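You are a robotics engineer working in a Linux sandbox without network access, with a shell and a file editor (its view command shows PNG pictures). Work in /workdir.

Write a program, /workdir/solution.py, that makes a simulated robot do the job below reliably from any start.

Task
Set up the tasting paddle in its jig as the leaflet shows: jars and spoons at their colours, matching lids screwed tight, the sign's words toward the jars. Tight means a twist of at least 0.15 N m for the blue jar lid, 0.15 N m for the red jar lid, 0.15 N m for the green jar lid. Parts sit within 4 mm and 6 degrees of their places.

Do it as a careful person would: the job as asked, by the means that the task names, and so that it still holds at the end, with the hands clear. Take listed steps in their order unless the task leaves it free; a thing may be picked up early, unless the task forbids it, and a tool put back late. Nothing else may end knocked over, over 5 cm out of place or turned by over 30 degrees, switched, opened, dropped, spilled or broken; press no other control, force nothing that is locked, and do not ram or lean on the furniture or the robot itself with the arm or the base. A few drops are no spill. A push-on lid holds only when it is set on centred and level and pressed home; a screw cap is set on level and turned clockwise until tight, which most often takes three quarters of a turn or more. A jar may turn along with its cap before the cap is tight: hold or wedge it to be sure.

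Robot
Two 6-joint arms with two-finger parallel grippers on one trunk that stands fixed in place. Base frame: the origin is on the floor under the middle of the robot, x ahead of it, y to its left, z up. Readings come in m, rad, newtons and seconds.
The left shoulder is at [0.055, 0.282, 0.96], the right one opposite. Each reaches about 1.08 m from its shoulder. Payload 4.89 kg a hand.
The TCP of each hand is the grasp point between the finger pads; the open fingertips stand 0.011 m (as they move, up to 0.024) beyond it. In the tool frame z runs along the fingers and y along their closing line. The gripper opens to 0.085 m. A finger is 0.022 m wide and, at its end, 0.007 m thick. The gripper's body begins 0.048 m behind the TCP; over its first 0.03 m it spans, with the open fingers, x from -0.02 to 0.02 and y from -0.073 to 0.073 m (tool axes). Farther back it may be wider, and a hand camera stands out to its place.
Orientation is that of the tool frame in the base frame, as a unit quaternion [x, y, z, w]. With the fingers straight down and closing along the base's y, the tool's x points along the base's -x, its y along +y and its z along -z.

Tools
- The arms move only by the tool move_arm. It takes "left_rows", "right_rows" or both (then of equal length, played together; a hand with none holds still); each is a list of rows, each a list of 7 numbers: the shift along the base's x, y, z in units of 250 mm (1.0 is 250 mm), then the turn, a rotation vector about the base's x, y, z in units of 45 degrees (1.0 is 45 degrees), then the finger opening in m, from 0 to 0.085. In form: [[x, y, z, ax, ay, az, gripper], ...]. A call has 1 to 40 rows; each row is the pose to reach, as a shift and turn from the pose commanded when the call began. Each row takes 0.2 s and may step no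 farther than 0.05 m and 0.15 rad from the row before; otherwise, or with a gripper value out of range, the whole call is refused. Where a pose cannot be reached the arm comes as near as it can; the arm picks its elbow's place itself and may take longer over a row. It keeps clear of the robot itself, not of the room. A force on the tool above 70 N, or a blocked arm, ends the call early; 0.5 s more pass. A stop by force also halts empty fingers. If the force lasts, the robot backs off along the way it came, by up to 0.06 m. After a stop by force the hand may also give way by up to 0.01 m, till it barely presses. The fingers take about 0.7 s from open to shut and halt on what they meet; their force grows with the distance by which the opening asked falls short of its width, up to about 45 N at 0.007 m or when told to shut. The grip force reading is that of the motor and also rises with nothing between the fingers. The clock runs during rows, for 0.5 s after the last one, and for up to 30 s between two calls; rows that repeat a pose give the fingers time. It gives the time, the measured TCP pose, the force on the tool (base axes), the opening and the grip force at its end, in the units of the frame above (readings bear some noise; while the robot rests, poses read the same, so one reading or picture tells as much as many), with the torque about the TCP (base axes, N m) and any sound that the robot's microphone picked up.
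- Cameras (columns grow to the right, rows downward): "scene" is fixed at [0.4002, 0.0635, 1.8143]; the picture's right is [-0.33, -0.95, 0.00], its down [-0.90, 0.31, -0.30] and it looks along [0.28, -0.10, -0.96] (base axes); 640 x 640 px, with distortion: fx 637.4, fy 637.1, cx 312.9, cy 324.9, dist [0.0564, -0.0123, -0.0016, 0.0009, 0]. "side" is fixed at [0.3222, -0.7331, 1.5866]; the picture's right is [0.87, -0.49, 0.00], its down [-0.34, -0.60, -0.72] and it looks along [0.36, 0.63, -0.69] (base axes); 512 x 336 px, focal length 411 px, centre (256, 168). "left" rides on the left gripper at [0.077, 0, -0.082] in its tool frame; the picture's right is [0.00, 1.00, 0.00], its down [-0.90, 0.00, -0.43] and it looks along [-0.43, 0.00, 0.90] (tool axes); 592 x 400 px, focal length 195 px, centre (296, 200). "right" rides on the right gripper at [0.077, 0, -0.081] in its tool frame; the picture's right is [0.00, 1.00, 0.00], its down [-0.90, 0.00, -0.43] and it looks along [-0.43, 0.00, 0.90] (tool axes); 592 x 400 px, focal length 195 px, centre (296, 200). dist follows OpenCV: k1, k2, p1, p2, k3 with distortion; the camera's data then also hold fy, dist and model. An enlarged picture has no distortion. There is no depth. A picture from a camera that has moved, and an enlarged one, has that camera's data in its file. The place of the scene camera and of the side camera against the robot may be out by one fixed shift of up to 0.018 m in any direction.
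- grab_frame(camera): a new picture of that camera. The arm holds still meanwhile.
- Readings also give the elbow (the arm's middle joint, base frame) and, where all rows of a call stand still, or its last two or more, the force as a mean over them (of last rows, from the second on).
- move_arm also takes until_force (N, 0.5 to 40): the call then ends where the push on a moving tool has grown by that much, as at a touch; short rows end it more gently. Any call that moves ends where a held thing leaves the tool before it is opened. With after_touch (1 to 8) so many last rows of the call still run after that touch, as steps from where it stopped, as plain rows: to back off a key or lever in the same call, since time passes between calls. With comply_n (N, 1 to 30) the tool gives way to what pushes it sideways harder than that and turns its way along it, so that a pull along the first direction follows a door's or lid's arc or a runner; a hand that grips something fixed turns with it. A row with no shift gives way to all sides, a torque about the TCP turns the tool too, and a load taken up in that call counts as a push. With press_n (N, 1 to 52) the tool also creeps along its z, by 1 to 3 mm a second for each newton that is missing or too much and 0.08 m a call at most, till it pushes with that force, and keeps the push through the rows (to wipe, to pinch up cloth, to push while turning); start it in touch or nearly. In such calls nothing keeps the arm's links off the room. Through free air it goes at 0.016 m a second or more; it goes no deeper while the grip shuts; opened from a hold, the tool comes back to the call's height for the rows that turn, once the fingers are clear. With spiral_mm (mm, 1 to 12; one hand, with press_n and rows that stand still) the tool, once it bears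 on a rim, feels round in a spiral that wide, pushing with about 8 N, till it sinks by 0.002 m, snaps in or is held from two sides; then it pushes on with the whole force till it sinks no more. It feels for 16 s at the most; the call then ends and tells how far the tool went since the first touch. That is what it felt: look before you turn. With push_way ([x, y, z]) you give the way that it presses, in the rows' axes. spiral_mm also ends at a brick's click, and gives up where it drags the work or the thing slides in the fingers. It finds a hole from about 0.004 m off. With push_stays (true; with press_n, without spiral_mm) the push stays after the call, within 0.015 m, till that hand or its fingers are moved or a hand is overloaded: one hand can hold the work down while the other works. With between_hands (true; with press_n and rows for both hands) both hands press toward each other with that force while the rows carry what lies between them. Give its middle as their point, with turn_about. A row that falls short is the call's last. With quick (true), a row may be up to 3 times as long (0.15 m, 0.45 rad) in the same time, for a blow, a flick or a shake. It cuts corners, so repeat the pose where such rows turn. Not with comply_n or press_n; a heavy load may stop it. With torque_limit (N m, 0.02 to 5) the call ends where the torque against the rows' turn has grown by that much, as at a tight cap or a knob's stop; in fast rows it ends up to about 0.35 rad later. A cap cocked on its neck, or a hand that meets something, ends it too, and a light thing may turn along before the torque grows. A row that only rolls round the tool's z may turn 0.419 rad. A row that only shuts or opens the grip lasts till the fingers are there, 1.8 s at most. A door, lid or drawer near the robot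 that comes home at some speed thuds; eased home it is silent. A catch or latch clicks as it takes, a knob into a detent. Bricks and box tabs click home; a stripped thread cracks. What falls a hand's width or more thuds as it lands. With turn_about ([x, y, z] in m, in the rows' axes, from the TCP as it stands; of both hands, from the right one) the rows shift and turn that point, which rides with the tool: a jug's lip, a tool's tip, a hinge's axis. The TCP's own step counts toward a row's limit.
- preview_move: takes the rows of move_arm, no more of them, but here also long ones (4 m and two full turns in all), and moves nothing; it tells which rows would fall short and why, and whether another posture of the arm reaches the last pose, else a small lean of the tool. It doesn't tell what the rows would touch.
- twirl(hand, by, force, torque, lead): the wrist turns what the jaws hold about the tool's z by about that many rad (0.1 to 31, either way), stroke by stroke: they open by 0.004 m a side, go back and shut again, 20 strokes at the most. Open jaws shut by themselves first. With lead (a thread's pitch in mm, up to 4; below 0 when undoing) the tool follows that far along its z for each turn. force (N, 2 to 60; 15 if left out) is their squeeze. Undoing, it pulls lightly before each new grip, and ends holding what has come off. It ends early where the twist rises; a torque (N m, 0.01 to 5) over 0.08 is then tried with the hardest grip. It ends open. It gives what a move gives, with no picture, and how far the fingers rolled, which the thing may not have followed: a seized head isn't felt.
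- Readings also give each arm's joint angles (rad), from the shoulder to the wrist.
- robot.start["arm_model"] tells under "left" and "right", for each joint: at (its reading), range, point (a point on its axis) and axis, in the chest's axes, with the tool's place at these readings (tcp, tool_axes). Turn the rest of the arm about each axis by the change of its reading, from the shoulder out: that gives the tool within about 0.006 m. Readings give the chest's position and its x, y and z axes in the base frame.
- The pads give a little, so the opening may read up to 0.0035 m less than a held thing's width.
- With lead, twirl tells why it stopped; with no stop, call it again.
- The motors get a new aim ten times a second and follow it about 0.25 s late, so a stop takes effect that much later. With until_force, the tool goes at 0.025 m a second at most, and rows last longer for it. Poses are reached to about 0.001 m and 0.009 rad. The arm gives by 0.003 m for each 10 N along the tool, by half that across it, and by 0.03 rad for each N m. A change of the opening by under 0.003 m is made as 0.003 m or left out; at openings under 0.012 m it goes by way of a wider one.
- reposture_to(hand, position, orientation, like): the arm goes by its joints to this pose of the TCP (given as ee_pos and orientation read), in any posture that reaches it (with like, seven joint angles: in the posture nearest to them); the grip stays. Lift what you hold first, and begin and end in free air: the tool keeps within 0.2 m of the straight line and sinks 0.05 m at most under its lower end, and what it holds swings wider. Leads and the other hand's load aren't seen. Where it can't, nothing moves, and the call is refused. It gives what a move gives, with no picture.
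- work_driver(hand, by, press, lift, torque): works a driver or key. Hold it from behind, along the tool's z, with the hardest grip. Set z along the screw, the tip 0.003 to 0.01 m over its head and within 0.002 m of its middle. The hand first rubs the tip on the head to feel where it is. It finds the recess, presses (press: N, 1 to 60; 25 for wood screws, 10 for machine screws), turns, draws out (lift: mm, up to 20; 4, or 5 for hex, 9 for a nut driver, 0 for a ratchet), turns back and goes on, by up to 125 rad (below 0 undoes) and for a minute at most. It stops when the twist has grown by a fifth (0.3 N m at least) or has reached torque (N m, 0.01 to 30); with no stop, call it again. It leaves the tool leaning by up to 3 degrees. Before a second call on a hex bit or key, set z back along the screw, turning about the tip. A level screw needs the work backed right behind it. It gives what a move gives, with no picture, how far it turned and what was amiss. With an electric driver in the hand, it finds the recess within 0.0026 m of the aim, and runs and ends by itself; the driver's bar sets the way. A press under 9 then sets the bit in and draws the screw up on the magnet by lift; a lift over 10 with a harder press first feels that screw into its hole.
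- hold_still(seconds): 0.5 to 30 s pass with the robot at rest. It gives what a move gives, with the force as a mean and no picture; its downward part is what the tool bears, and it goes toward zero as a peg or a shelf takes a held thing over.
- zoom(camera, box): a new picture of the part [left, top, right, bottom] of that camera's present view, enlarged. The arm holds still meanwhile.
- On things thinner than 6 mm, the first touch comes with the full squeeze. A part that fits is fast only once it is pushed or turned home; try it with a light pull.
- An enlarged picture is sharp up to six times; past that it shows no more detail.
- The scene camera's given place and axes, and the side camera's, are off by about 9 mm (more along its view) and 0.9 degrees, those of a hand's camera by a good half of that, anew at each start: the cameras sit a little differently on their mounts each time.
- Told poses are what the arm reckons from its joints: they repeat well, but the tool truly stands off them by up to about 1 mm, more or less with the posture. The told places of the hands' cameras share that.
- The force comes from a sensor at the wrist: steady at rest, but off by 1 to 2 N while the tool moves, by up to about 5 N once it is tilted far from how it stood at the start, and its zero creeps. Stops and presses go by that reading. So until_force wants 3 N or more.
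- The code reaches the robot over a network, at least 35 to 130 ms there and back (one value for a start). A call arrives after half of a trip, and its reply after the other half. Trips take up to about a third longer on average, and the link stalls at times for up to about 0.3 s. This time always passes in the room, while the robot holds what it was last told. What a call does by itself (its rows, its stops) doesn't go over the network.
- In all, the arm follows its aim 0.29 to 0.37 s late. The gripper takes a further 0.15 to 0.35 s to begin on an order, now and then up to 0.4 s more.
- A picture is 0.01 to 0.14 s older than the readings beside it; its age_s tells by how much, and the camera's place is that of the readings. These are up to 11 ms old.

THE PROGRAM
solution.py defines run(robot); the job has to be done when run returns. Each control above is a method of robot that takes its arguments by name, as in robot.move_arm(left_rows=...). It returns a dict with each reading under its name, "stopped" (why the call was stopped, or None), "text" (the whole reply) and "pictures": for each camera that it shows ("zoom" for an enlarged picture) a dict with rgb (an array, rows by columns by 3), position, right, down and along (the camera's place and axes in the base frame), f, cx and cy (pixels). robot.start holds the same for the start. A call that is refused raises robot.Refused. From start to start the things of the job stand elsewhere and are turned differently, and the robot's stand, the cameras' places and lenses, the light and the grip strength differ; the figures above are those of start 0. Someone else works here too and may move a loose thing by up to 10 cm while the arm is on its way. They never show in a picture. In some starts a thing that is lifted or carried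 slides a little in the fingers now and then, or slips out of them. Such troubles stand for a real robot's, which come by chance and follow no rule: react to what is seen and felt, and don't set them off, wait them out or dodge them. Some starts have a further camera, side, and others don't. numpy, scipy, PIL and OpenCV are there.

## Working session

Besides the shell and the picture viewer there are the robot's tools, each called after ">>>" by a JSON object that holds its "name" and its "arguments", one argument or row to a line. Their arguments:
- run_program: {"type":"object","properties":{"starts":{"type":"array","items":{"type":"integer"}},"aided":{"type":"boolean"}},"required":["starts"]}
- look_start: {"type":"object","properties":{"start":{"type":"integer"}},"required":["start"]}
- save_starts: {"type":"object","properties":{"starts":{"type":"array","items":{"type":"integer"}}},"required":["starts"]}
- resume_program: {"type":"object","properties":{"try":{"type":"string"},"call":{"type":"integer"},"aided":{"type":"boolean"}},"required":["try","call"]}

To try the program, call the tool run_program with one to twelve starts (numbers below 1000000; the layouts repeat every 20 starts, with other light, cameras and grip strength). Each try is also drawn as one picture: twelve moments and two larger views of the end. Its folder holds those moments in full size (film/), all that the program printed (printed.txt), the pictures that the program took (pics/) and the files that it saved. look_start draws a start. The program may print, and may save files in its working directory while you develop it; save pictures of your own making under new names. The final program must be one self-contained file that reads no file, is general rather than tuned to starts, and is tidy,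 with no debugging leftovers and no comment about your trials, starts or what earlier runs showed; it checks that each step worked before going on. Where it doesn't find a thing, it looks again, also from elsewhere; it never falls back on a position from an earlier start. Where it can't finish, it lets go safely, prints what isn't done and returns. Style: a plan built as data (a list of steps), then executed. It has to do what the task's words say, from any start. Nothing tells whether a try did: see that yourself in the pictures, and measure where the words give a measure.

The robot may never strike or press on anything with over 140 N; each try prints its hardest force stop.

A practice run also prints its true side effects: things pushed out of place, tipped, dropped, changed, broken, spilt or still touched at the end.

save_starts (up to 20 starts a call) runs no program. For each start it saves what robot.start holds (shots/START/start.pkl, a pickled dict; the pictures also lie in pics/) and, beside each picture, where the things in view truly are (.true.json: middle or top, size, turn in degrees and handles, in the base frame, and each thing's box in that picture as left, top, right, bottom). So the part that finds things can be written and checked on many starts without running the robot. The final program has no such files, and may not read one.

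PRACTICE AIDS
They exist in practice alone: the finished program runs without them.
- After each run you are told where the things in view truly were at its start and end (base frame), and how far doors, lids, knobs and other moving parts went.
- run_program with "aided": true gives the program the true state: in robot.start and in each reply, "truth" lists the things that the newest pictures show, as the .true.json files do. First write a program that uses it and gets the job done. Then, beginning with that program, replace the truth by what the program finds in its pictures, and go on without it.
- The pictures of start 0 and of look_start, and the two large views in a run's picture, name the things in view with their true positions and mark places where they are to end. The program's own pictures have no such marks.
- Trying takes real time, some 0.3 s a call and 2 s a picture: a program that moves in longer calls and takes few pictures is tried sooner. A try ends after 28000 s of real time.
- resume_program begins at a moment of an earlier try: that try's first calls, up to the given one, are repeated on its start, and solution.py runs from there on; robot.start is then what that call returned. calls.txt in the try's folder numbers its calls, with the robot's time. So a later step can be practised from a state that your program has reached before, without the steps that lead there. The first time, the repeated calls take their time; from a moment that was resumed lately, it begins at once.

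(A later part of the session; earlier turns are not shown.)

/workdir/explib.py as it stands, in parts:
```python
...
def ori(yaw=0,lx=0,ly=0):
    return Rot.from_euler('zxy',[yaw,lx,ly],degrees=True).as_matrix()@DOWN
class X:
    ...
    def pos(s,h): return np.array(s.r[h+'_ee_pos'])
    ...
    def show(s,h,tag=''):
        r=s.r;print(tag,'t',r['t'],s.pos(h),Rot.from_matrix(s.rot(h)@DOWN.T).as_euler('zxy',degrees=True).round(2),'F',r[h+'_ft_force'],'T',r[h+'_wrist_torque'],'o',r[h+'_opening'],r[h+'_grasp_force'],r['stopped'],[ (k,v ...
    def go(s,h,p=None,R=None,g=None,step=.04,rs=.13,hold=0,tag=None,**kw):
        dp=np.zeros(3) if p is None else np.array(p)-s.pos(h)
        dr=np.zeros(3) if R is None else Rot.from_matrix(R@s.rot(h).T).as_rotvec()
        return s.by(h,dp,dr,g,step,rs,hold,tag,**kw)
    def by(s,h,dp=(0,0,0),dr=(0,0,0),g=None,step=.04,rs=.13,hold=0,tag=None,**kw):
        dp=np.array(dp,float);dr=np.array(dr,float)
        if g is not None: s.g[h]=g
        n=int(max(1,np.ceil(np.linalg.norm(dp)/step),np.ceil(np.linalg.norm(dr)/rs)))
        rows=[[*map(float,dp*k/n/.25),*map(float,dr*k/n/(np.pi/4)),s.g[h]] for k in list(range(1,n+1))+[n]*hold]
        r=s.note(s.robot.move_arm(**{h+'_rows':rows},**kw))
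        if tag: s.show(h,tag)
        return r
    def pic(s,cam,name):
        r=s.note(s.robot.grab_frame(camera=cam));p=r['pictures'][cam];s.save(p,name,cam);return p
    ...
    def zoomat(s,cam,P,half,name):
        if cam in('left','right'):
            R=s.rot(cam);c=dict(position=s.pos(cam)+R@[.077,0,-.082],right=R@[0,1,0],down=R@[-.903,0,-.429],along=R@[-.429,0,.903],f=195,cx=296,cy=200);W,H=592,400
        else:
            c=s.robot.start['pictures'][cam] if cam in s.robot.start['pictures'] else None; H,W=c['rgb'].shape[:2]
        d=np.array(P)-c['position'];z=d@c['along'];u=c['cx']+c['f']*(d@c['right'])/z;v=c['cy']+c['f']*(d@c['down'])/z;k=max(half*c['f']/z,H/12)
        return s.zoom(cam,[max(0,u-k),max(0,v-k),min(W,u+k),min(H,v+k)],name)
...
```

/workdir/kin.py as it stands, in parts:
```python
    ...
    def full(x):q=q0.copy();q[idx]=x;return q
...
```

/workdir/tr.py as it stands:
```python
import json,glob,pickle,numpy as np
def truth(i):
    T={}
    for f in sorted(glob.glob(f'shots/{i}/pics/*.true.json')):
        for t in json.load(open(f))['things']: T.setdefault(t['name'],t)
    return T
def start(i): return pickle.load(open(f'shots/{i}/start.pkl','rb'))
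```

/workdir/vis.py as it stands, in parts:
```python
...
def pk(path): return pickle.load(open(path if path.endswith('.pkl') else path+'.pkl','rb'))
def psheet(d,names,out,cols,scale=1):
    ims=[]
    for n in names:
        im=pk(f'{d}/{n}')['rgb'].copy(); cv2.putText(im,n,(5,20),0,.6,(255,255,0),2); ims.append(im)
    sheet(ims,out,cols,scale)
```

>>> {"name": "resume_program", "arguments": {
  "try": "runs/005_start9",
  "call": 71,
  "aided": true
}}

```text
start 9: the program ran to its end; ended at 145 s after 54 calls; force stops 0; side effects: none; picture: runs/006_start9/film.png
truly, at the start (base frame, m): blue sample jar middle [0.619, 0.197, 0.773], turned 1.0 degrees; blue tasting spoon middle [0.763, -0.345, 0.798], turned -90.0 degrees; red sample jar middle [0.64, 0.321, 0.773], turned 66.0 degrees; red tasting spoon middle [0.763, -0.225, 0.798], turned -90.0 degrees; green sample jar middle [0.535, 0.185, 0.773], turned -23.0 degrees; green tasting spoon middle [0.763, -0.285, 0.798], turned -90.0 degrees; tasting sign middle [0.783, 0.235, 0.8], turned -90.0 degrees; blue jar lid middle [0.53, -0.254, 0.755], turned -113.0 degrees; red jar lid middle [0.595, -0.413, 0.747], turned 127.0 degrees; green jar lid middle [0.677, -0.209, 0.755], turned 97.0 degrees; tasting board middle [0.675, -0.025, 0.752], turned -90.0 degrees; walnut paddle middle [0.71, -0.025, 0.761], turned -90.0 degrees
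truly, at the end (base frame, m): blue sample jar middle [0.619, 0.197, 0.773], turned 1.0 degrees; blue tasting spoon middle [0.763, -0.345, 0.797], turned -90.0 degrees; red sample jar middle [0.64, 0.321, 0.773], turned 66.0 degrees; red tasting spoon middle [0.763, -0.225, 0.797], turned -90.0 degrees; green sample jar middle [0.694, -0.101, 0.783], turned 168.0 degrees; green tasting spoon middle [0.763, -0.285, 0.797], turned -90.0 degrees; tasting sign middle [0.783, 0.235, 0.8], turned -90.0 degrees; blue jar lid middle [0.53, -0.254, 0.755], turned -113.0 degrees; red jar lid middle [0.595, -0.413, 0.747], turned 127.0 degrees; green jar lid middle [0.694, -0.101, 0.805], turned -72.0 degrees; walnut paddle middle [0.71, -0.024, 0.761], turned -90.0 degrees; tasting board middle [0.675, -0.025, 0.752], turned -90.0 degrees; tasting leaflet middle [1.004, -0.105, 0.873], turned -97.0 degrees
-25.7  -0.4  -0.1] [-2.0, -0.9, 10.6] [-0.06, 0.01, 0.14] 0.0455 lid 0.805 0 jar -123.0 rel 124.0 [0.71, -0.025, 0.761]  
regrip 113.3 [ 0.6931 -0.1032  0.8245] [20.  -0.2  0.1] [-0.4, 0.4, 2.6] [-0.07, -0.03, -0.01] 0.0455 lid 0.805 1 jar -123.0 rel 124.0 [0.71, -0.025, 0.761]  
press 115.2 [ 0.693  -0.103   0.8245] [20.  -0.3 -0.1] [-2.3, 0.0, 10.4] [-0.16, -0.03, -0.03] 0.0455 lid 0.805 0 jar -123.0 rel 124.0 [0.71, -0.025, 0.761]  
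side0.003 116.7 [ 0.6934 -0.102   0.8244] [19.8 -0.7 -0.1] [-3.1, -5.1, 11.6] [-0.29, -0.07, -0.07] 0.0455 lid 0.805 0 jar -123.0 rel 124.0 [0.71, -0.025, 0.761]  
turn 118.4 [ 0.6934 -0.1019  0.8239] [ 8.8 -0.5 -0. ] [0.1, -3.9, 8.5] [-0.19, -0.12, 0.14] 0.0452 lid 0.805 0 jar -130.0 rel 124.0 [0.71, -0.024, 0.761]  
turn 120.1 [ 0.6936 -0.1016  0.8239] [-2.7 -0.3 -0.1] [0.1, -3.0, 10.1] [-0.22, -0.12, 0.16] 0.0452 lid 0.805 0 jar -141.0 rel 123.0 [0.711, -0.024, 0.761]  
turn 122.0 [ 0.6935 -0.1015  0.8238] [-14.   -0.2  -0.1] [-2.5, -3.2, 11.5] [-0.24, 0.06, 0.19] 0.0452 lid 0.805 0 jar -153.0 rel 124.0 [0.711, -0.024, 0.761]  
turn 123.6 [ 0.6934 -0.1013  0.8237] [-25.4  -0.1   0. ] [-0.4, -2.9, 10.7] [-0.2, -0.03, 0.11] 0.0452 lid 0.805 0 jar -164.0 rel 124.0 [0.71, -0.024, 0.761]  
regrip 131.2 [ 0.6936 -0.103   0.8241] [19.9 -0.   0.1] [0.2, -0.1, 0.1] [0.02, 0.01, 0.0] 0.0455 lid 0.805 1 jar -164.0 rel 124.0 [0.71, -0.024, 0.761]  
press 133.1 [ 0.6936 -0.1024  0.8235] [19.9  0.  -0.1] [-2.1, 1.1, 10.1] [-0.02, 0.03, 0.02] 0.0455 lid 0.805 0 jar -164.0 rel 124.0 [0.711, -0.024, 0.761]  
side0.0045 134.7 [ 0.6942 -0.1014  0.8237] [19.8 -0.7 -0. ] [-3.2, -9.4, 11.5] [-0.25, 0.03, 0.01] 0.0455 lid 0.805 1 jar -164.0 rel 123.0 [0.711, -0.024, 0.761]  
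turn 136.3 [ 0.6941 -0.1013  0.8233] [ 8.8 -0.5 -0. ] [-3.4, -8.8, 10.4] [-0.44, -0.01, 0.26] 0.0455 lid 0.805 0 jar -170.0 rel 120.0 [0.711, -0.024, 0.761]  
turn 138.0 [ 0.6953 -0.1015  0.8224] [-2.7 -0.5 -0.3] [0.4, -8.4, 9.4] [-0.26, -0.02, 0.2] 0.0452 lid 0.805 0 jar -173.0 rel 119.0 [0.711, -0.024, 0.761]  
turn 139.7 [ 0.6953 -0.1017  0.8215] [-13.8  -0.6  -0.2] [1.1, -9.3, 11.9] [-0.22, 0.0, 0.26] 0.0447 lid 0.805 1 jar -180.0 rel 120.0 [0.71, -0.024, 0.761]  
turn 141.4 [ 0.695  -0.1017  0.8214] [-25.7  -0.5  -0.2] [-0.6, -7.9, 9.7] [-0.28, 0.0, 0.2] 0.0447 lid 0.805 1 jar 169.0 rel 119.0 [0.71, -0.024, 0.761]  
end 144.9 [ 0.6943 -0.1029  0.8688] [-26.    0.2  -0.1] [0.4, 0.2, -0.5] [-0.05, 0.01, 0.0] 0.0601 lid 0.805 0 jar 168.0 rel 120.0 [0.71, -0.024, 0.761]
```

```bash
cd /workdir; head -11 runs/006_start9/printed.txt | cut -c1-220
```

```text
regrip 95.2 [ 0.6936 -0.1027  0.824 ] [19.9 -0.1 -0.2] [0.0, 0.0, -0.2] [0.0, -0.01, 0.01] 0.0455 lid 0.805 0 jar -83.0 rel 130.0 [0.71, -0.025, 0.761]  
press 97.0 [ 0.6939 -0.1026  0.8239] [19.9 -0.1 -0.4] [-2.8, -1.1, 10.2] [-0.01, 0.03, 0.01] 0.0455 lid 0.805 0 jar -83.0 rel 130.0 [0.71, -0.025, 0.761]  
side0.0015 98.6 [ 0.6939 -0.1023  0.8239] [19.8 -0.3 -0.5] [-1.3, -3.9, 12.3] [-0.06, 0.03, 0.0] 0.0455 lid 0.805 0 jar -83.0 rel 130.0 [0.71, -0.025, 0.761]  
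turn 100.3 [ 0.6935 -0.1021  0.8237] [ 8.7 -0.3 -0.4] [-2.7, -4.0, 10.2] [-0.02, 0.05, 0.16] 0.0455 lid 0.805 0 jar -90.0 rel 126.0 [0.71, -0.025, 0.761]  
turn 102.0 [ 0.6937 -0.1018  0.8234] [-2.7 -0.4 -0.3] [-2.4, -2.8, 10.1] [-0.19, 0.04, 0.11] 0.0455 lid 0.805 0 jar -101.0 rel 125.0 [0.71, -0.025, 0.761]  
turn 103.8 [ 0.6936 -0.1019  0.8234] [-14.2  -0.5  -0.3] [0.2, -3.4, 10.2] [-0.1, 0.01, 0.11] 0.0455 lid 0.805 0 jar -111.0 rel 124.0 [0.71, -0.025, 0.761]  
turn 105.5 [ 0.6938 -0.1015  0.8233] [-25.7  -0.4  -0.1] [-2.0, -0.9, 10.6] [-0.06, 0.01, 0.14] 0.0455 lid 0.805 0 jar -123.0 rel 124.0 [0.71, -0.025, 0.761]  
regrip 113.3 [ 0.6931 -0.1032  0.8245] [20.  -0.2  0.1] [-0.4, 0.4, 2.6] [-0.07, -0.03, -0.01] 0.0455 lid 0.805 1 jar -123.0 rel 124.0 [0.71, -0.025, 0.761]  
press 115.2 [ 0.693  -0.103   0.8245] [20.  -0.3 -0.1] [-2.3, 0.0, 10.4] [-0.16, -0.03, -0.03] 0.0455 lid 0.805 0 jar -123.0 rel 124.0 [0.71, -0.025, 0.761]  
side0.003 116.7 [ 0.6934 -0.102   0.8244] [19.8 -0.7 -0.1] [-3.1, -5.1, 11.6] [-0.29, -0.07, -0.07] 0.0455 lid 0.805 0 jar -123.0 rel 124.0 [0.71, -0.025, 0.761]  
turn 118.4 [ 0.6934 -0.1019  0.8239] [ 8.8 -0.5 -0. ] [0.1, -3.9, 8.5] [-0.19, -0.12, 0.14] 0.0452 lid 0.805 0 jar -130.0 rel 124.0 [0.71, -0.024, 0.761]  
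```

```bash
cd /workdir
python3 -c "
from tr import *
from scipy.spatial.transform import Rotation as Rot
for i in range(0,20,2):
    s=start(i);o=[]
    for h in ('left','right'):
        c=s['pictures'][h];R=Rot.from_quat(s[h+'_orientation']).as_matrix()
        o.append((c['rgb'].shape[:2],c['f'],'dist' in c,(R.T@(c['position']-s[h+'_ee_pos'])).round(4).tolist(),(R.T@c['along']).round(3).tolist()))
    print(i,o,s['pictures']['scene']['f'])
"
cat > e3.py <<'E'
def run(robot):
    x=X(robot);L,Rr='left','right'
    pad=x.c('walnut paddle'); S=x.c('green tasting spoon'); G=x.c('tasting sign')
    def tr(n):
        t=x.T[n];print('   ',n,t['centre'],t['yaw'],t['tilt'],t['foot_top_z'])
    x.go(L,[.6,.35,.98],ori())
    x.go(Rr,[S[0]-.13,S[1],.90],ori(0,0,-45));x.zoomat(Rr,S,.055,'s_front');x.pic(Rr,'s_front0')
    x.go(Rr,[S[0],S[1]-.13,.92],ori(90,0,0));x.zoomat(Rr,S+[0,-.06,0],.055,'s_edge')
    x.go(Rr,[S[0],S[1],.90],ori(90),g=.035);x.go(Rr,[S[0],S[1],.89],ori(90),tag='over');x.zoomat(Rr,S,.05,'s_over')
    x.go(Rr,[S[0],S[1],.842],ori(90),step=.02,tag='down')
    x.go(Rr,g=0,tag='grip');x.zoomat(Rr,S,.05,'s_grip');tr('green tasting spoon')
    x.by(Rr,[0,0,.06],step=.01,tag='lift');x.zoomat(Rr,x.pos(Rr)-[0,0,.04],.05,'s_held');tr('green tasting spoon')
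    x.zoomat('side',x.pos(Rr)-[0,0,.04],.05,'s_side')
    T=pad+[.018,-.078-.034,0]
    x.go(Rr,[T[0],T[1],.89],ori(90));x.go(Rr,[T[0],T[1],.873],ori(90),tag='overslot');x.zoomat(Rr,T+[0,0,.02],.02,'s_slot');tr('green tasting spoon')
    x.by(Rr,[0,0,-.035],step=.002,until_force=4,tag='ins');x.zoomat(Rr,T+[0,0,.02],.02,'s_ins');tr('green tasting spoon')
    if x.pos(Rr)[2]>.862:
        x.by(Rr,hold=3,press_n=6,spiral_mm=3,tag='spiral');x.zoomat(Rr,T+[0,0,.02],.02,'s_spi');tr('green tasting spoon')
    x.go(Rr,g=.03);x.by(Rr,[0,0,.06]);x.zoomat('side',T+[0,0,.05],.06,'s_done');tr('green tasting spoon')
    x.go(Rr,[.6,-.35,.98],ori())
    x.go(L,[G[0]-.13,G[1],.90],ori(0,0,-45));x.zoomat(L,G,.07,'g_front')
    x.go(L,[G[0],G[1],.92],ori(-90),g=.035);x.go(L,[G[0],G[1],.90],ori(-90),tag='over');x.zoomat(L,G,.06,'g_over')
    x.go(L,[G[0],G[1],.85],ori(-90),step=.02,tag='down')
    x.go(L,g=0,tag='grip');x.zoomat(L,G,.06,'g_grip');tr('tasting sign')
    x.by(L,[0,0,.07],step=.01,tag='lift');x.pic(L,'g_held');tr('tasting sign')
    T=pad+[.048,0,0]
    x.go(L,[T[0],T[1],.91],ori(-90));x.go(L,[T[0],T[1],.881],ori(-90),tag='overslot');x.zoomat(L,T+[0,.045,.02],.02,'g_slot');tr('tasting sign')
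    x.by(L,[0,0,-.035],step=.002,until_force=4,tag='ins');x.zoomat(L,T+[0,.045,.02],.02,'g_ins');tr('tasting sign')
    if x.pos(L)[2]>.87:
        x.by(L,hold=3,press_n=6,spiral_mm=3,tag='spiral');x.zoomat(L,T+[0,.045,.02],.02,'g_spi');tr('tasting sign')
    x.go(L,g=.03);x.by(L,[0,0,.06]);x.zoomat('side',T+[0,0,.05],.06,'g_done');tr('tasting sign')
E
sed -i "s/r\['stopped'\],\[ (k,v) for k,v in r.items() if not k.startswith(('left','right','chest')) and k not in('t','text','truth','pictures','stopped')\])/(r['stopped'] or '')[14:90],[ (k,v) for k,v in r.items() if not k.startswith(('left','right','chest','stopped')) and k not in('t','text','truth','pictures')])/" explib.py
cat explib.py e3.py > solution.py; echo 'print("\n"*3000)' > /dev/null
```

```text
0 [((400, 592), 195.1, False, [0.0763, 0.0002, -0.0822], [-0.429, -0.001, 0.903]), ((400, 592), 195.1, False, [0.0777, 0.0002, -0.0812], [-0.43, 0.0, 0.903])] 637.4
2 [((400, 592), 195.1, False, [0.0761, 0.0008, -0.0821], [-0.43, -0.0, 0.903]), ((400, 592), 195.1, False, [0.0778, -0.0004, -0.0811], [-0.431, 0.0, 0.902])] 652.6
4 [((400, 592), 195.1, False, [0.0776, 0.0004, -0.0819], [-0.429, -0.002, 0.903]), ((400, 592), 195.1, False, [0.0766, -0.0003, -0.0812], [-0.43, -0.003, 0.903])] 594.4
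6 [((400, 592), 195.1, False, [0.0765, -0.0009, -0.082], [-0.429, 0.0, 0.903]), ((400, 592), 195.1, False, [0.0773, 0.0005, -0.081], [-0.429, 0.0, 0.903])] 698.5
8 [((400, 592), 195.1, False, [0.0774, -0.0005, -0.0818], [-0.43, 0.0, 0.903]), ((400, 592), 195.1, False, [0.0762, 0.0002, -0.0813], [-0.43, 0.001, 0.903])] 858.5
10 [((400, 592), 195.1, False, [0.0778, 0.0002, -0.0821], [-0.43, -0.002, 0.903]), ((400, 592), 195.1, False, [0.0764, -0.0007, -0.0811], [-0.431, -0.002, 0.902])] 582.8
12 [((400, 592), 195.1, False, [0.0761, -0.0005, -0.0822], [-0.432, 0.001, 0.902]), ((400, 592), 195.1, False, [0.0772, 0.0006, -0.0812], [-0.433, 0.0, 0.901])] 563.1
14 [((400, 592), 195.1, False, [0.0762, -0.0005, -0.0822], [-0.429, 0.002, 0.903]), ((400, 592), 195.1, False, [0.0774, 0.0009, -0.0813], [-0.43, 0.0, 0.903])] 665.4
16 [((400, 592), 195.1, False, [0.0777, 0.0005, -0.0821], [-0.429, 0.001, 0.903]), ((400, 592), 195.1, False, [0.0765, -0.0008, -0.0812], [-0.429, 0.001, 0.903])] 544.5
18 [((400, 592), 195.1, False, [0.0761, -0.0009, -0.0822], [-0.43, 0.002, 0.903]), ((400, 592), 195.1, False, [0.0769, 0.001, -0.0812], [-0.43, 0.002, 0.903])] 610.3
```

>>> {"name": "run_program", "arguments": {
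  "starts": [9],
  "aided": true
}}

```text
start 9: the program ran to its end; ended at 67 s after 44 calls; force stops 0; side effects: none; picture: runs/007_start9/film.png
truly, at the start (base frame, m): blue sample jar middle [0.619, 0.197, 0.773], turned 1.0 degrees; blue tasting spoon middle [0.763, -0.345, 0.798], turned -90.0 degrees; red sample jar middle [0.64, 0.321, 0.773], turned 66.0 degrees; red tasting spoon middle [0.763, -0.225, 0.798], turned -90.0 degrees; green sample jar middle [0.535, 0.185, 0.773], turned -23.0 degrees; green tasting spoon middle [0.763, -0.285, 0.798], turned -90.0 degrees; tasting sign middle [0.783, 0.235, 0.8], turned -90.0 degrees; blue jar lid middle [0.53, -0.254, 0.755], turned -113.0 degrees; red jar lid middle [0.595, -0.413, 0.747], turned 127.0 degrees; green jar lid middle [0.677, -0.209, 0.755], turned 97.0 degrees; tasting board middle [0.675, -0.025, 0.752], turned -90.0 degrees; walnut paddle middle [0.71, -0.025, 0.761], turned -90.0 degrees
truly, at the end (base frame, m): blue sample jar middle [0.619, 0.197, 0.773], turned 1.0 degrees; blue tasting spoon middle [0.763, -0.345, 0.798], turned -90.0 degrees; red sample jar middle [0.64, 0.321, 0.773], turned 66.0 degrees; red tasting spoon middle [0.763, -0.225, 0.798], turned -90.0 degrees; green sample jar middle [0.535, 0.185, 0.773], turned -23.0 degrees; green tasting spoon middle [0.728, -0.137, 0.807], turned -91.0 degrees; tasting sign middle [0.758, -0.025, 0.81], turned -90.0 degrees; blue jar lid middle [0.53, -0.254, 0.755], turned -113.0 degrees; red jar lid middle [0.595, -0.413, 0.747], turned 127.0 degrees; green jar lid middle [0.677, -0.209, 0.755], turned 97.0 degrees; walnut paddle middle [0.71, -0.025, 0.761], turned -90.0 degrees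; tasting board middle [0.675, -0.025, 0.752], turned -90.0 degrees; tasting leaflet middle [1.004, -0.105, 0.873], turned -97.0 degrees; orange t-shirt middle [0.665, -0.728, 0.768], its own corners (two of the hem, then the upper outer ends) [[0.667, -0.684, 0.742], [0.655, -0.754, 0.741], [0.731, -0.705, 0.751], [0.695, -0.654, 0.741]], the middle of its top edge [0.699, -0.672, 0.754], 19% lying open
over t 10.3 [ 0.7627 -0.2849  0.8907] [89.84  0.    0.32] F [0.0, 0.1, 0.6] T [-0.02, 0.0, 0.05] o 0.0351 0.0  []
down t 11.7 [ 0.7631 -0.285   0.8418] [89.84 -0.   -0.16] F [0.0, 0.2, 0.3] T [-0.04, 0.01, 0.02] o 0.0351 0.1  []
grip t 13.3 [ 0.7634 -0.2851  0.8416] [89.84 -0.   -0.32] F [0.9, 0.0, -0.1] T [-0.02, -0.08, 0.03] o 0.006 29.7  []
    green tasting spoon [0.764, -0.285, 0.798] -90.0 1 [0.748, 0.847]
lift t 15.3 [ 0.7632 -0.2848  0.9021] [89.84 -0.   -0.16] F [0.1, 0.4, -0.3] T [-0.07, -0.01, 0.0] o 0.006 29.9  []
    green tasting spoon [0.764, -0.285, 0.858] -90.0 1 [0.809, 0.908]
overslot t 18.1 [ 0.7281 -0.1371  0.8734] [89.84 -0.24 -0.08] F [0.1, 0.0, 0.3] T [-0.03, -0.01, 0.01] o 0.006 29.5  []
    green tasting spoon [0.728, -0.137, 0.829] -90.0 0 [0.78, 0.879]
ins t 20.2 [ 0.7283 -0.1367  0.866 ] [89.84 -0.24 -0.08] F [-0.3, 0.0, -0.4] T [-0.02, -0.03, 0.0] o 0.006 29.9  7 (right hand): the force on the tool changed by as much as was asked; the  []
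    green tasting spoon [0.728, -0.137, 0.822] -90.0 0 [0.773, 0.872]
spiral t 38.9 [ 0.7262 -0.1375  0.8505] [89.03 -0.57 -0.56] F [3.3, -1.6, 5.8] T [-0.15, -0.18, 0.02] o 0.006 30.3  [('the right tool went since the first touch', [-0.0023, -0.0008, -0.0009])]
    green tasting spoon [0.727, -0.137, 0.807] -91.0 1 [0.758, 0.857]
    green tasting spoon [0.728, -0.137, 0.807] -91.0 0 [0.758, 0.857]
over t 52.1 [0.7829 0.2358 0.8995] [-89.68  -0.16  -0.  ] F [0.0, -0.6, -0.1] T [0.07, 0.01, 0.01] o 0.0351 0.1  []
down t 53.6 [0.7832 0.2348 0.8498] [-90.16   0.41  -0.08] F [-0.1, -0.4, -0.7] T [0.01, 0.0, 0.0] o 0.0351 0.0  []
grip t 55.1 [0.7836 0.2348 0.8501] [-90.16   0.4   -0.24] F [1.2, -0.2, -0.5] T [0.0, -0.16, 0.05] o 0.0047 28.9  []
    tasting sign [0.784, 0.235, 0.801] -90.0 1 [0.748, 0.853]
lift t 57.6 [0.783  0.2347 0.9198] [-90.16   0.32  -0.  ] F [-0.2, 0.3, -0.8] T [-0.06, 0.01, -0.01] o 0.0047 29.3  []
    tasting sign [0.783, 0.235, 0.87] -90.0 0 [0.818, 0.923]
overslot t 61.1 [ 0.7585 -0.0253  0.8817] [-90.16   0.     0.16] F [-0.3, -0.4, -0.4] T [0.02, -0.02, 0.01] o 0.0047 29.2  []
    tasting sign [0.759, -0.025, 0.831] -90.0 0 [0.778, 0.884]
ins t 64.5 [ 0.7583 -0.025   0.8603] [-90.16   0.     0.16] F [-0.3, 0.1, -0.1] T [-0.01, -0.02, 0.0] o 0.0047 29.0  13 (left hand): the force on the tool changed by as much as was asked; the  []
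    tasting sign [0.759, -0.025, 0.811] -90.0 0 [0.758, 0.864]
    tasting sign [0.758, -0.025, 0.81] -90.0 0 [0.758, 0.863]
```

```bash
cd /workdir; python3 -c "
from vis import *
psheet('runs/007_start9','s_front s_edge s_over s_held s_side s_slot s_ins s_done g_front g_held g_slot g_done'.split(),'tmp/a.png',3,0.9)"
```

```text
(no output)
```

View /workdir/tmp/a.png

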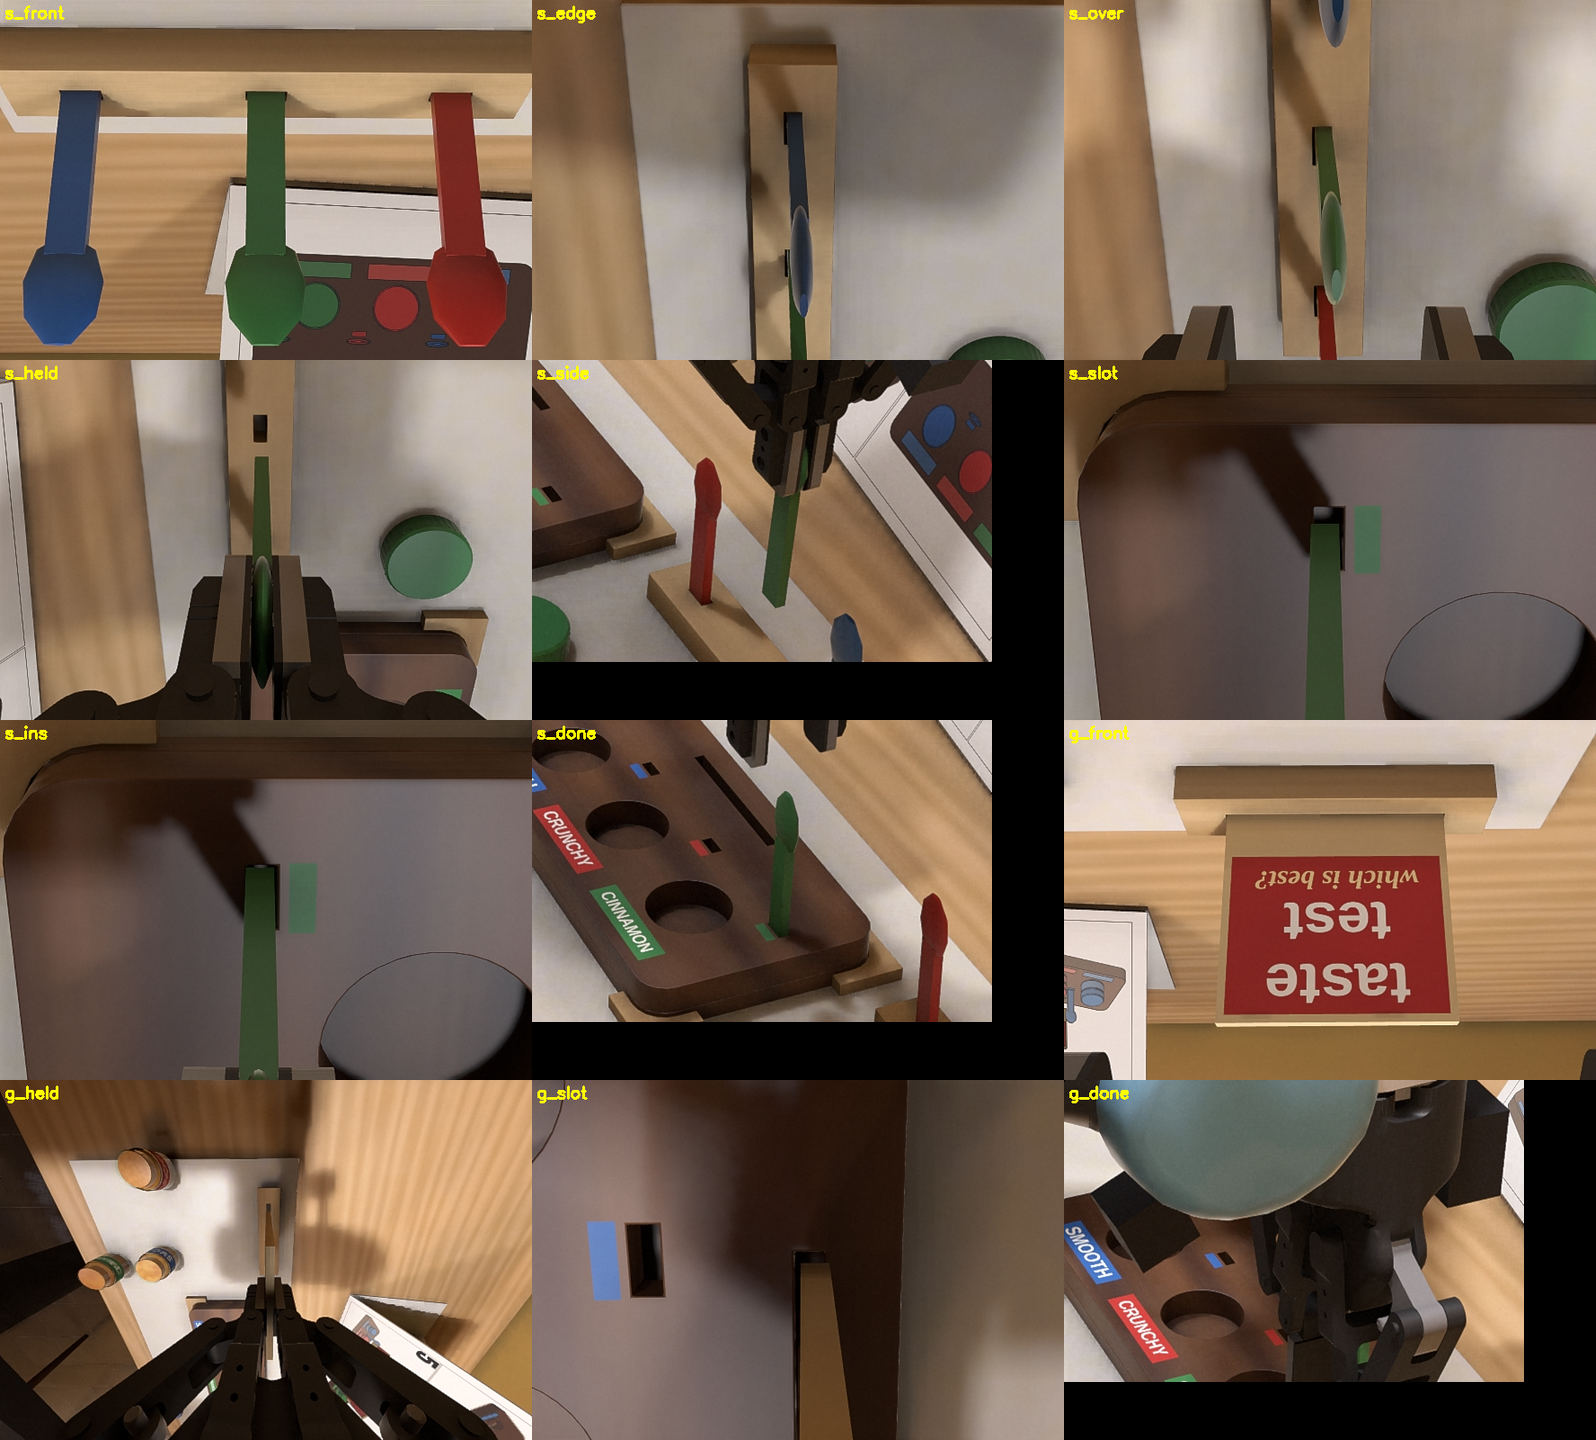

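```bash
cd /workdir
python3 -c "
from vis import *
from scipy.spatial.transform import Rotation as Rot
np.set_printoptions(precision=4,suppress=True,linewidth=200)
for d in ['003_start9','007_start9']:
  for f in sorted(glob.glob(f'runs/{d}/*.pkl'),key=os.path.getmtime):
    p=pk(f)
    if 'tcp' in p:
        C=np.stack([p['right'],p['down'],p['along']],1)
        M=Rot.from_euler('y',-np.arcsin(.43)).as_matrix()@np.array([[0,-1,0],[1,0,0],[0,0,1.]])
        Rt=C@M.T
        print(os.path.basename(f)[:9].ljust(9),p['cam'],p['tcp'],Rt.T@(p['position']-p['tcp']),p['position']-Rt@[.077,0,-.0816]-p['tcp'],np.degrees(Rot.from_matrix(Rt.T@p['R']).as_rotvec()).round(2))
" | awk 'NR%2==0'
```

```text
a_overz.p left [0.5347 0.1855 0.8598] [ 0.0775  0.0008 -0.0818] [-0.0005  0.0008  0.0002] [-0.01 -0.09 -0.03]
a_held.pk left [0.5353 0.1844 0.8527] [ 0.0776  0.0009 -0.0819] [-0.0006  0.0009  0.0003] [-0.06 -0.09 -0.03]
a_rec.pkl left [ 0.6947 -0.1023  0.8222] [ 0.0775  0.0003 -0.0819] [-0.0005  0.0004  0.0003] [-0.09 -0.08  0.06]
b_over.pk right [ 0.677  -0.2098  0.8295] [ 0.0768 -0.0006 -0.0808] [ 0.0002 -0.0006 -0.0007] [-0.05 -0.11 -0.  ]
b_held.pk right [ 0.6764 -0.209   0.8517] [ 0.0768 -0.0004 -0.0814] [ 0.0002 -0.0004 -0.0002] [-0.14 -0.03 -0.  ]
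b_jarz.pk right [ 0.6937 -0.1028  0.837 ] [ 0.0768 -0.0009 -0.0808] [ 0.0002 -0.0009 -0.0009] [-0.13 -0.11 -0.01]
b_endz.pk right [ 0.6938 -0.1023  0.9042] [ 0.0764 -0.0004 -0.0817] [-0.0004 -0.0005  0.0001] [-0.03  0.09 -0.  ]
s_front0. right [ 0.633  -0.2845  0.9004] [ 0.0771 -0.0011 -0.0806] [ 0.0006 -0.0011 -0.0008] [-0.15 -0.1   0.14]
s_over.pk right [ 0.7627 -0.2849  0.8907] [ 0.0776 -0.0001 -0.0808] [ 0.0001 -0.0006 -0.0008] [ 0.12 -0.05 -0.04]
s_held.pk right [ 0.7632 -0.2848  0.9021] [ 0.0777  0.0003 -0.0809] [-0.0003 -0.0007 -0.0007] [ 0.15 -0.08 -0.04]
s_ins.pkl right [ 0.7283 -0.1367  0.866 ] [ 0.0772  0.0002 -0.0813] [-0.0002 -0.0002 -0.0003] [ 0.11  0.   -0.05]
g_front.p left [0.653  0.2346 0.9009] [ 0.0773  0.001  -0.0811] [ 0.0001  0.001  -0.0005] [-0.13 -0.07  0.11]
g_grip.pk left [0.7836 0.2348 0.8501] [ 0.0774 -0.0003 -0.0819] [-0.0003  0.0004  0.0003] [-0.12  0.12  0.01]
g_slot.pk left [ 0.7585 -0.0253  0.8817] [ 0.0775 -0.0002 -0.0812] [-0.0002  0.0005 -0.0004] [-0.15  0.09 -0.01]
```

```bash
cd /workdir; ls runs/003_start9/pics | head -20 | tr '\n' ' '; mkdir -p src; cat > src/a_geometry.py <<'E'
import numpy as np
import cv2
from scipy.spatial.transform import Rotation

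DEG = np.pi / 180
X, Y, Z = np.eye(3)


class Trouble(Exception):
    """A step did not work out; the message says how."""


# ---------------------------------------------------------------- geometry
# A pose is a 4 x 4 matrix. Lengths are in m and angles in rad.

def pose(place=(0, 0, 0), axes=None):
    matrix = np.eye(4)
    matrix[:3, 3] = place
    if axes is not None:
        matrix[:3, :3] = axes
    return matrix


def shift(x=0.0, y=0.0, z=0.0):
    return pose((x, y, z))


def turn(vector):
    return pose(axes=cv2.Rodrigues(np.asarray(vector, float))[0])


def nudge(six):
    """The pose of a shift (first three numbers) and a rotation vector."""
    return pose(six[:3]) @ turn(six[3:])


def rotation_vector(axes):
    return Rotation.from_matrix(axes[:3, :3]).as_rotvec()


def carry(matrix, points):
    return np.asarray(points, float) @ matrix[:3, :3].T + matrix[:3, 3]


def inverse(matrix):
    return pose(-matrix[:3, 3] @ matrix[:3, :3], matrix[:3, :3].T)


def length(vector):
    return float(np.linalg.norm(vector))


def unit(vector):
    return vector / max(length(vector), 1e-12)


def tilt_of(matrix):
    return float(np.arccos(np.clip(matrix[2, 2], -1, 1)))


def yaw_of(matrix):
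    return float(np.arctan2(matrix[1, 0] - matrix[0, 1], matrix[0, 0] + matrix[1, 1]))


def ring(radius, height, angles):
    return np.stack([radius * np.cos(angles), radius * np.sin(angles), np.full(len(angles), height)], 1)


def pointing(yaw=0.0, lean=0.0):
    """The tool pointing down, turned by yaw and leant about its closing line away from its camera."""
    return turn(Z * yaw) @ turn(Y * (np.pi - lean))
E
cat > src/b_arm.py <<'E'


# ---------------------------------------------------------------- the arms

WIDE_OPEN = 0.085
FREE_JOINTS = [0, 1, 3, 4, 5, 6]


class Arm:
    """One arm: its kinematics, the pose last asked of it and its moves."""

    def __init__(self, robot, side):
        self.robot, self.side = robot, side
        self.reading = robot.start
        self.model = {key: np.array(value, float) for key, value in robot.start["arm_model"][side].items()}
        self.chest = pose(robot.start["chest position"], np.array(robot.start["chest axes"]).T)
        self.goal = self.measured
        self.grip = min(self.opening, WIDE_OPEN)
        lens = View(robot.start["pictures"][side])
        self.lens = lens
        self.mount = inverse(self.goal) @ lens.pose
        self.mount_error = np.eye(4)

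    def read(self, name):
        return np.array(self.reading[f"{self.side}_{name}"], float)

    @property
    def measured(self):
        return pose(self.read("ee_pos"), Rotation.from_quat(self.read("orientation")).as_matrix())

    @property
    def opening(self):
        return float(self.read("opening"))

    @property
    def joints(self):
        return self.read("joint angles")

    def forward(self, joints):
        """The tool's pose, and a point on and the direction of each joint's axis."""
        link, points, axes = self.chest, [], []
        for point, axis, angle in zip(self.model["point"], self.model["axis"], joints - self.model["at"]):
            points.append(carry(link, point))
            axes.append(link[:3, :3] @ axis)
            step = turn(axis * angle)
            step[:3, 3] = point - step[:3, :3] @ point
            link = link @ step
        return link @ pose(self.model["tcp"], self.model["tool_axes"].T), np.array(points), np.array(axes)

    def solve(self, target, seed=None):
        """Joint angles for a tool pose, well inside their ranges and short of a straight elbow, or None."""
        joints = (self.joints if seed is None else seed).copy()
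        for _ in range(25):
            tool, points, axes = self.forward(joints)
            miss = np.r_[target[:3, 3] - tool[:3, 3], rotation_vector(target @ tool.T * [1, 1, 1, 0] if False else target[:3, :3] @ tool[:3, :3].T)]
            if length(miss) < 5e-4:
                low, high = self.model["range"][FREE_JOINTS].T
                inside = np.all((joints[FREE_JOINTS] > low + 0.1) & (joints[FREE_JOINTS] < high - 0.1))
                return joints if inside and joints[3] > 0.3 and np.sin(joints[5]) > 0.3 else None
            jacobian = np.vstack([np.cross(axes, tool[:3, 3] - points).T, axes.T])[:, FREE_JOINTS]
            step = np.linalg.solve(jacobian.T @ jacobian + 1e-4 * np.eye(6), jacobian.T @ miss)
            joints[FREE_JOINTS] += step * min(1.0, 0.6 / np.abs(step).max())
            joints[3] = max(joints[3], 0.15)
        return None

    def play(self, poses, **options):
        """Send poses as rows. Gives the reason of an early stop, or None."""
        for first in range(0, len(poses), 40):
            batch = poses[first:first + 40]
            rows, last = [], np.zeros(3)
            for each in batch:
                spin = rotation_vector(each[:3, :3] @ self.goal[:3, :3].T)
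                other = spin - 2 * np.pi * unit(spin)
                last = other if length(other - last) < length(spin - last) else spin
                rows.append([*map(float, (each[:3, 3] - self.goal[:3, 3]) / 0.25), *map(float, last / (45 * DEG)), self.grip])
            self.reading = self.robot.move_arm(**{f"{self.side}_rows": rows}, **options)
            stopped = self.reading["stopped"]
            self.goal = self.measured if stopped or "press_n" in options else batch[-1]
            if stopped:
                return stopped
        return None

    def line(self, start, end, step=0.035, angle_step=0.11):
        """Poses from start to end that begin and end gently and turn the way the wrist allows."""
        down = inverse(pointing())
        yaws = [yaw_of(each @ down) for each in (start, end)]
        leans = [turn(-Z * yaw) @ pose(axes=each[:3, :3]) for yaw, each in zip(yaws, (start, end))]
        between = rotation_vector(leans[1] @ inverse(leans[0]))
        way = end[:3, 3] - start[:3, 3]
        span = max(length(way) / step, (abs(yaws[1] - yaws[0]) + length(between)) / angle_step)
        count = int(np.ceil(1.25 * span)) + 1
        speeds = np.minimum(1, np.minimum(np.arange(1, count + 1), np.arange(count, 0, -1)) / max(1, count / 5))
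        parts = np.cumsum(speeds) / speeds.sum()
        return [pose(start[:3, 3] + way * t) @ turn(Z * (yaws[0] + (yaws[1] - yaws[0]) * t)) @ turn(between * t) @ leans[0]
                for t in parts]

    def go(self, *waypoints, step=0.035, **options):
        poses, start = [], self.goal
        for end in waypoints:
            poses += self.line(start, end, step)
            start = end
        return self.play(poses + poses[-1:], **options)

    def set_grip(self, opening):
        self.grip = float(opening)
        self.play([self.goal] * 2)
E
sed -i 's/rotation_vector(target @ tool.T \* \[1, 1, 1, 0\] if False else target\[:3, :3\] @ tool\[:3, :3\].T)/rotation_vector(target @ inverse(tool))/' src/b_arm.py
cat > src/c_view.py <<'E'


# ---------------------------------------------------------------- pictures

class View:
    """A picture with its camera's pose and lens, and maps of how well each pixel shows a colour."""

    def __init__(self, picture, mount_error=None):
        self.rgb = picture["rgb"]
        self.size = np.array(self.rgb.shape[1::-1])
        axes = np.stack([picture[name] for name in ("right", "down", "along")], 1)
        self.told = pose(picture["position"], Rotation.from_matrix(axes).as_matrix())
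        self.pose = self.told if mount_error is None else self.told @ mount_error
        self.focal = np.array([picture["f"], picture.get("fy") or picture["f"]], float)
        self.centre = np.array([picture["cx"], picture["cy"]], float) - 0.5
        self.dist = picture.get("dist")
        self.maps = {}

    @property
    def eye(self):
        return self.pose[:3, 3]

    def project(self, points, camera=None):
        local = carry(inverse(self.pose if camera is None else camera), points)
        flat = local[..., :2] / np.maximum(local[..., 2:], 1e-3)
        if self.dist is not None:
            k1, k2, p1, p2, k3 = self.dist
            x, y = np.moveaxis(np.clip(flat, -1.5, 1.5), -1, 0)
            r2 = x * x + y * y
            radial = 1 + r2 * (k1 + r2 * (k2 + r2 * k3))
            flat = np.stack([x * radial + 2 * p1 * x * y + p2 * (r2 + 2 * x * x),
                             y * radial + p1 * (r2 + 2 * y * y) + 2 * p2 * x * y], -1)
        return flat * self.focal + self.centre
E
cat > dev_head.py <<'E'


# ---- development only
import pickle
np.set_printoptions(precision=4, suppress=True, linewidth=200)
TRUTH = {}
def note_truth(r):
    for t in r.get("truth") or []: TRUTH[t["name"]] = t
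E
cat > e4.py <<'E'
def look_pose(arm,target,yaw,lean,dist,off=(0,-.2)):
    R=pointing(yaw*DEG,lean*DEG); cam=R@arm.mount
    d=cam[:3,:3]@unit(np.array([off[0],off[1],1.]))
    return pose(np.array(target)-d*dist-cam[:3,3])@R
def run(robot):
    note_truth(robot.start)
    A={s:Arm(robot,s) for s in('left','right')}
    def save(name,r,cam,arm=None):
        note_truth(r);p=dict(r['pictures'].get('zoom') or r['pictures'][cam]);p['cam']=cam;p['truth']=dict(TRUTH)
        if arm: p['goal']=arm.goal;p['meas']=arm.measured;p['open']=arm.opening
        pickle.dump(p,open(name+'.pkl','wb'))
    def zoom(arm,name,P,half):
        cam=arm.goal@arm.mount;uv=arm.lens.project(P,cam);k=max(34,half*195/length(cam[:3,3]-P))
        w=min(k*1.48,296);k=w/1.48;c=np.clip(uv,[w,k],[592-w,400-k])
        save(name,robot.zoom(camera=arm.side,box=[int(c[0]-w),int(c[1]-k),int(c[0]+w),int(c[1]+k)]),arm.side,arm)
    park={'left':shift(.45,.5,1.05)@pointing(),'right':shift(.45,-.5,1.05)@pointing()}
    for s in A: A[s].go(park[s])
    save('scene',robot.grab_frame(camera='scene'),'scene')
    C=lambda n:np.array(TRUTH[n]['centre'])
    pad=C('walnut paddle')+[0,0,.013]
    for s,sg in(('left',1),('right',-1)):
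        a=A[s]
        for k,(yaw,lean,dist) in enumerate([(0,10,.26),(-90,15,.26),(-45,30,.28),(0,35,.30),(60,0,.26),(0,-5,.24),(90,-20,.26),(-30,10,.24)]):
            T=look_pose(a,pad+[-.015,0,0],yaw*sg,lean,dist)
            q=a.solve(T);print(s,k,T[:3,3],q)
            if q is None: continue
            st=a.go(T);print('   ',st,(a.measured-a.goal)[:3,3],rotation_vector(a.measured@inverse(a.goal))/DEG)
            zoom(a,f'cal_{s}{k}',pad+[-.015,0,0],.10 if abs(yaw)<40 else .13)
        T=look_pose(a,pad+[-.09,.27*sg,-.02],-20*sg,15,.36);a.go(T);save(f'over_{s}',robot.grab_frame(camera=s),s,a);zoom(a,f'overz_{s}',pad+[-.09,.27*sg,-.02],.17)
        for c in('blue','red','green'):
            P=C(f'{c} sample jar' if sg>0 else f'{c} jar lid')
            for k,(yaw,lean) in enumerate([(-50*sg,20),(30*sg,15)]):
                T=look_pose(a,P,yaw,lean,.24)
                if a.solve(T) is None: print('no',c,k);continue
                a.go(T);zoom(a,f'{"jar" if sg>0 else "lid"}_{c}{k}',P,.04)
        a.go(park[s])
    print(list(a.reading['pictures']) if 'pictures' in a.reading else None)
E
cat src/a_geometry.py src/b_arm.py src/c_view.py dev_head.py e4.py > solution.py
```

```text
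000_left.json 000_left.png 000_right.json 000_right.png 000_scene.json 000_scene.png 000_side.json 000_side.png 005_left.json 005_left.png 006_zoom.json 006_zoom.png 009_left.json 009_left.png 012_left.json 012_left.png 013_zoom.json 013_zoom.png 018_left.json 018_left.png 
```

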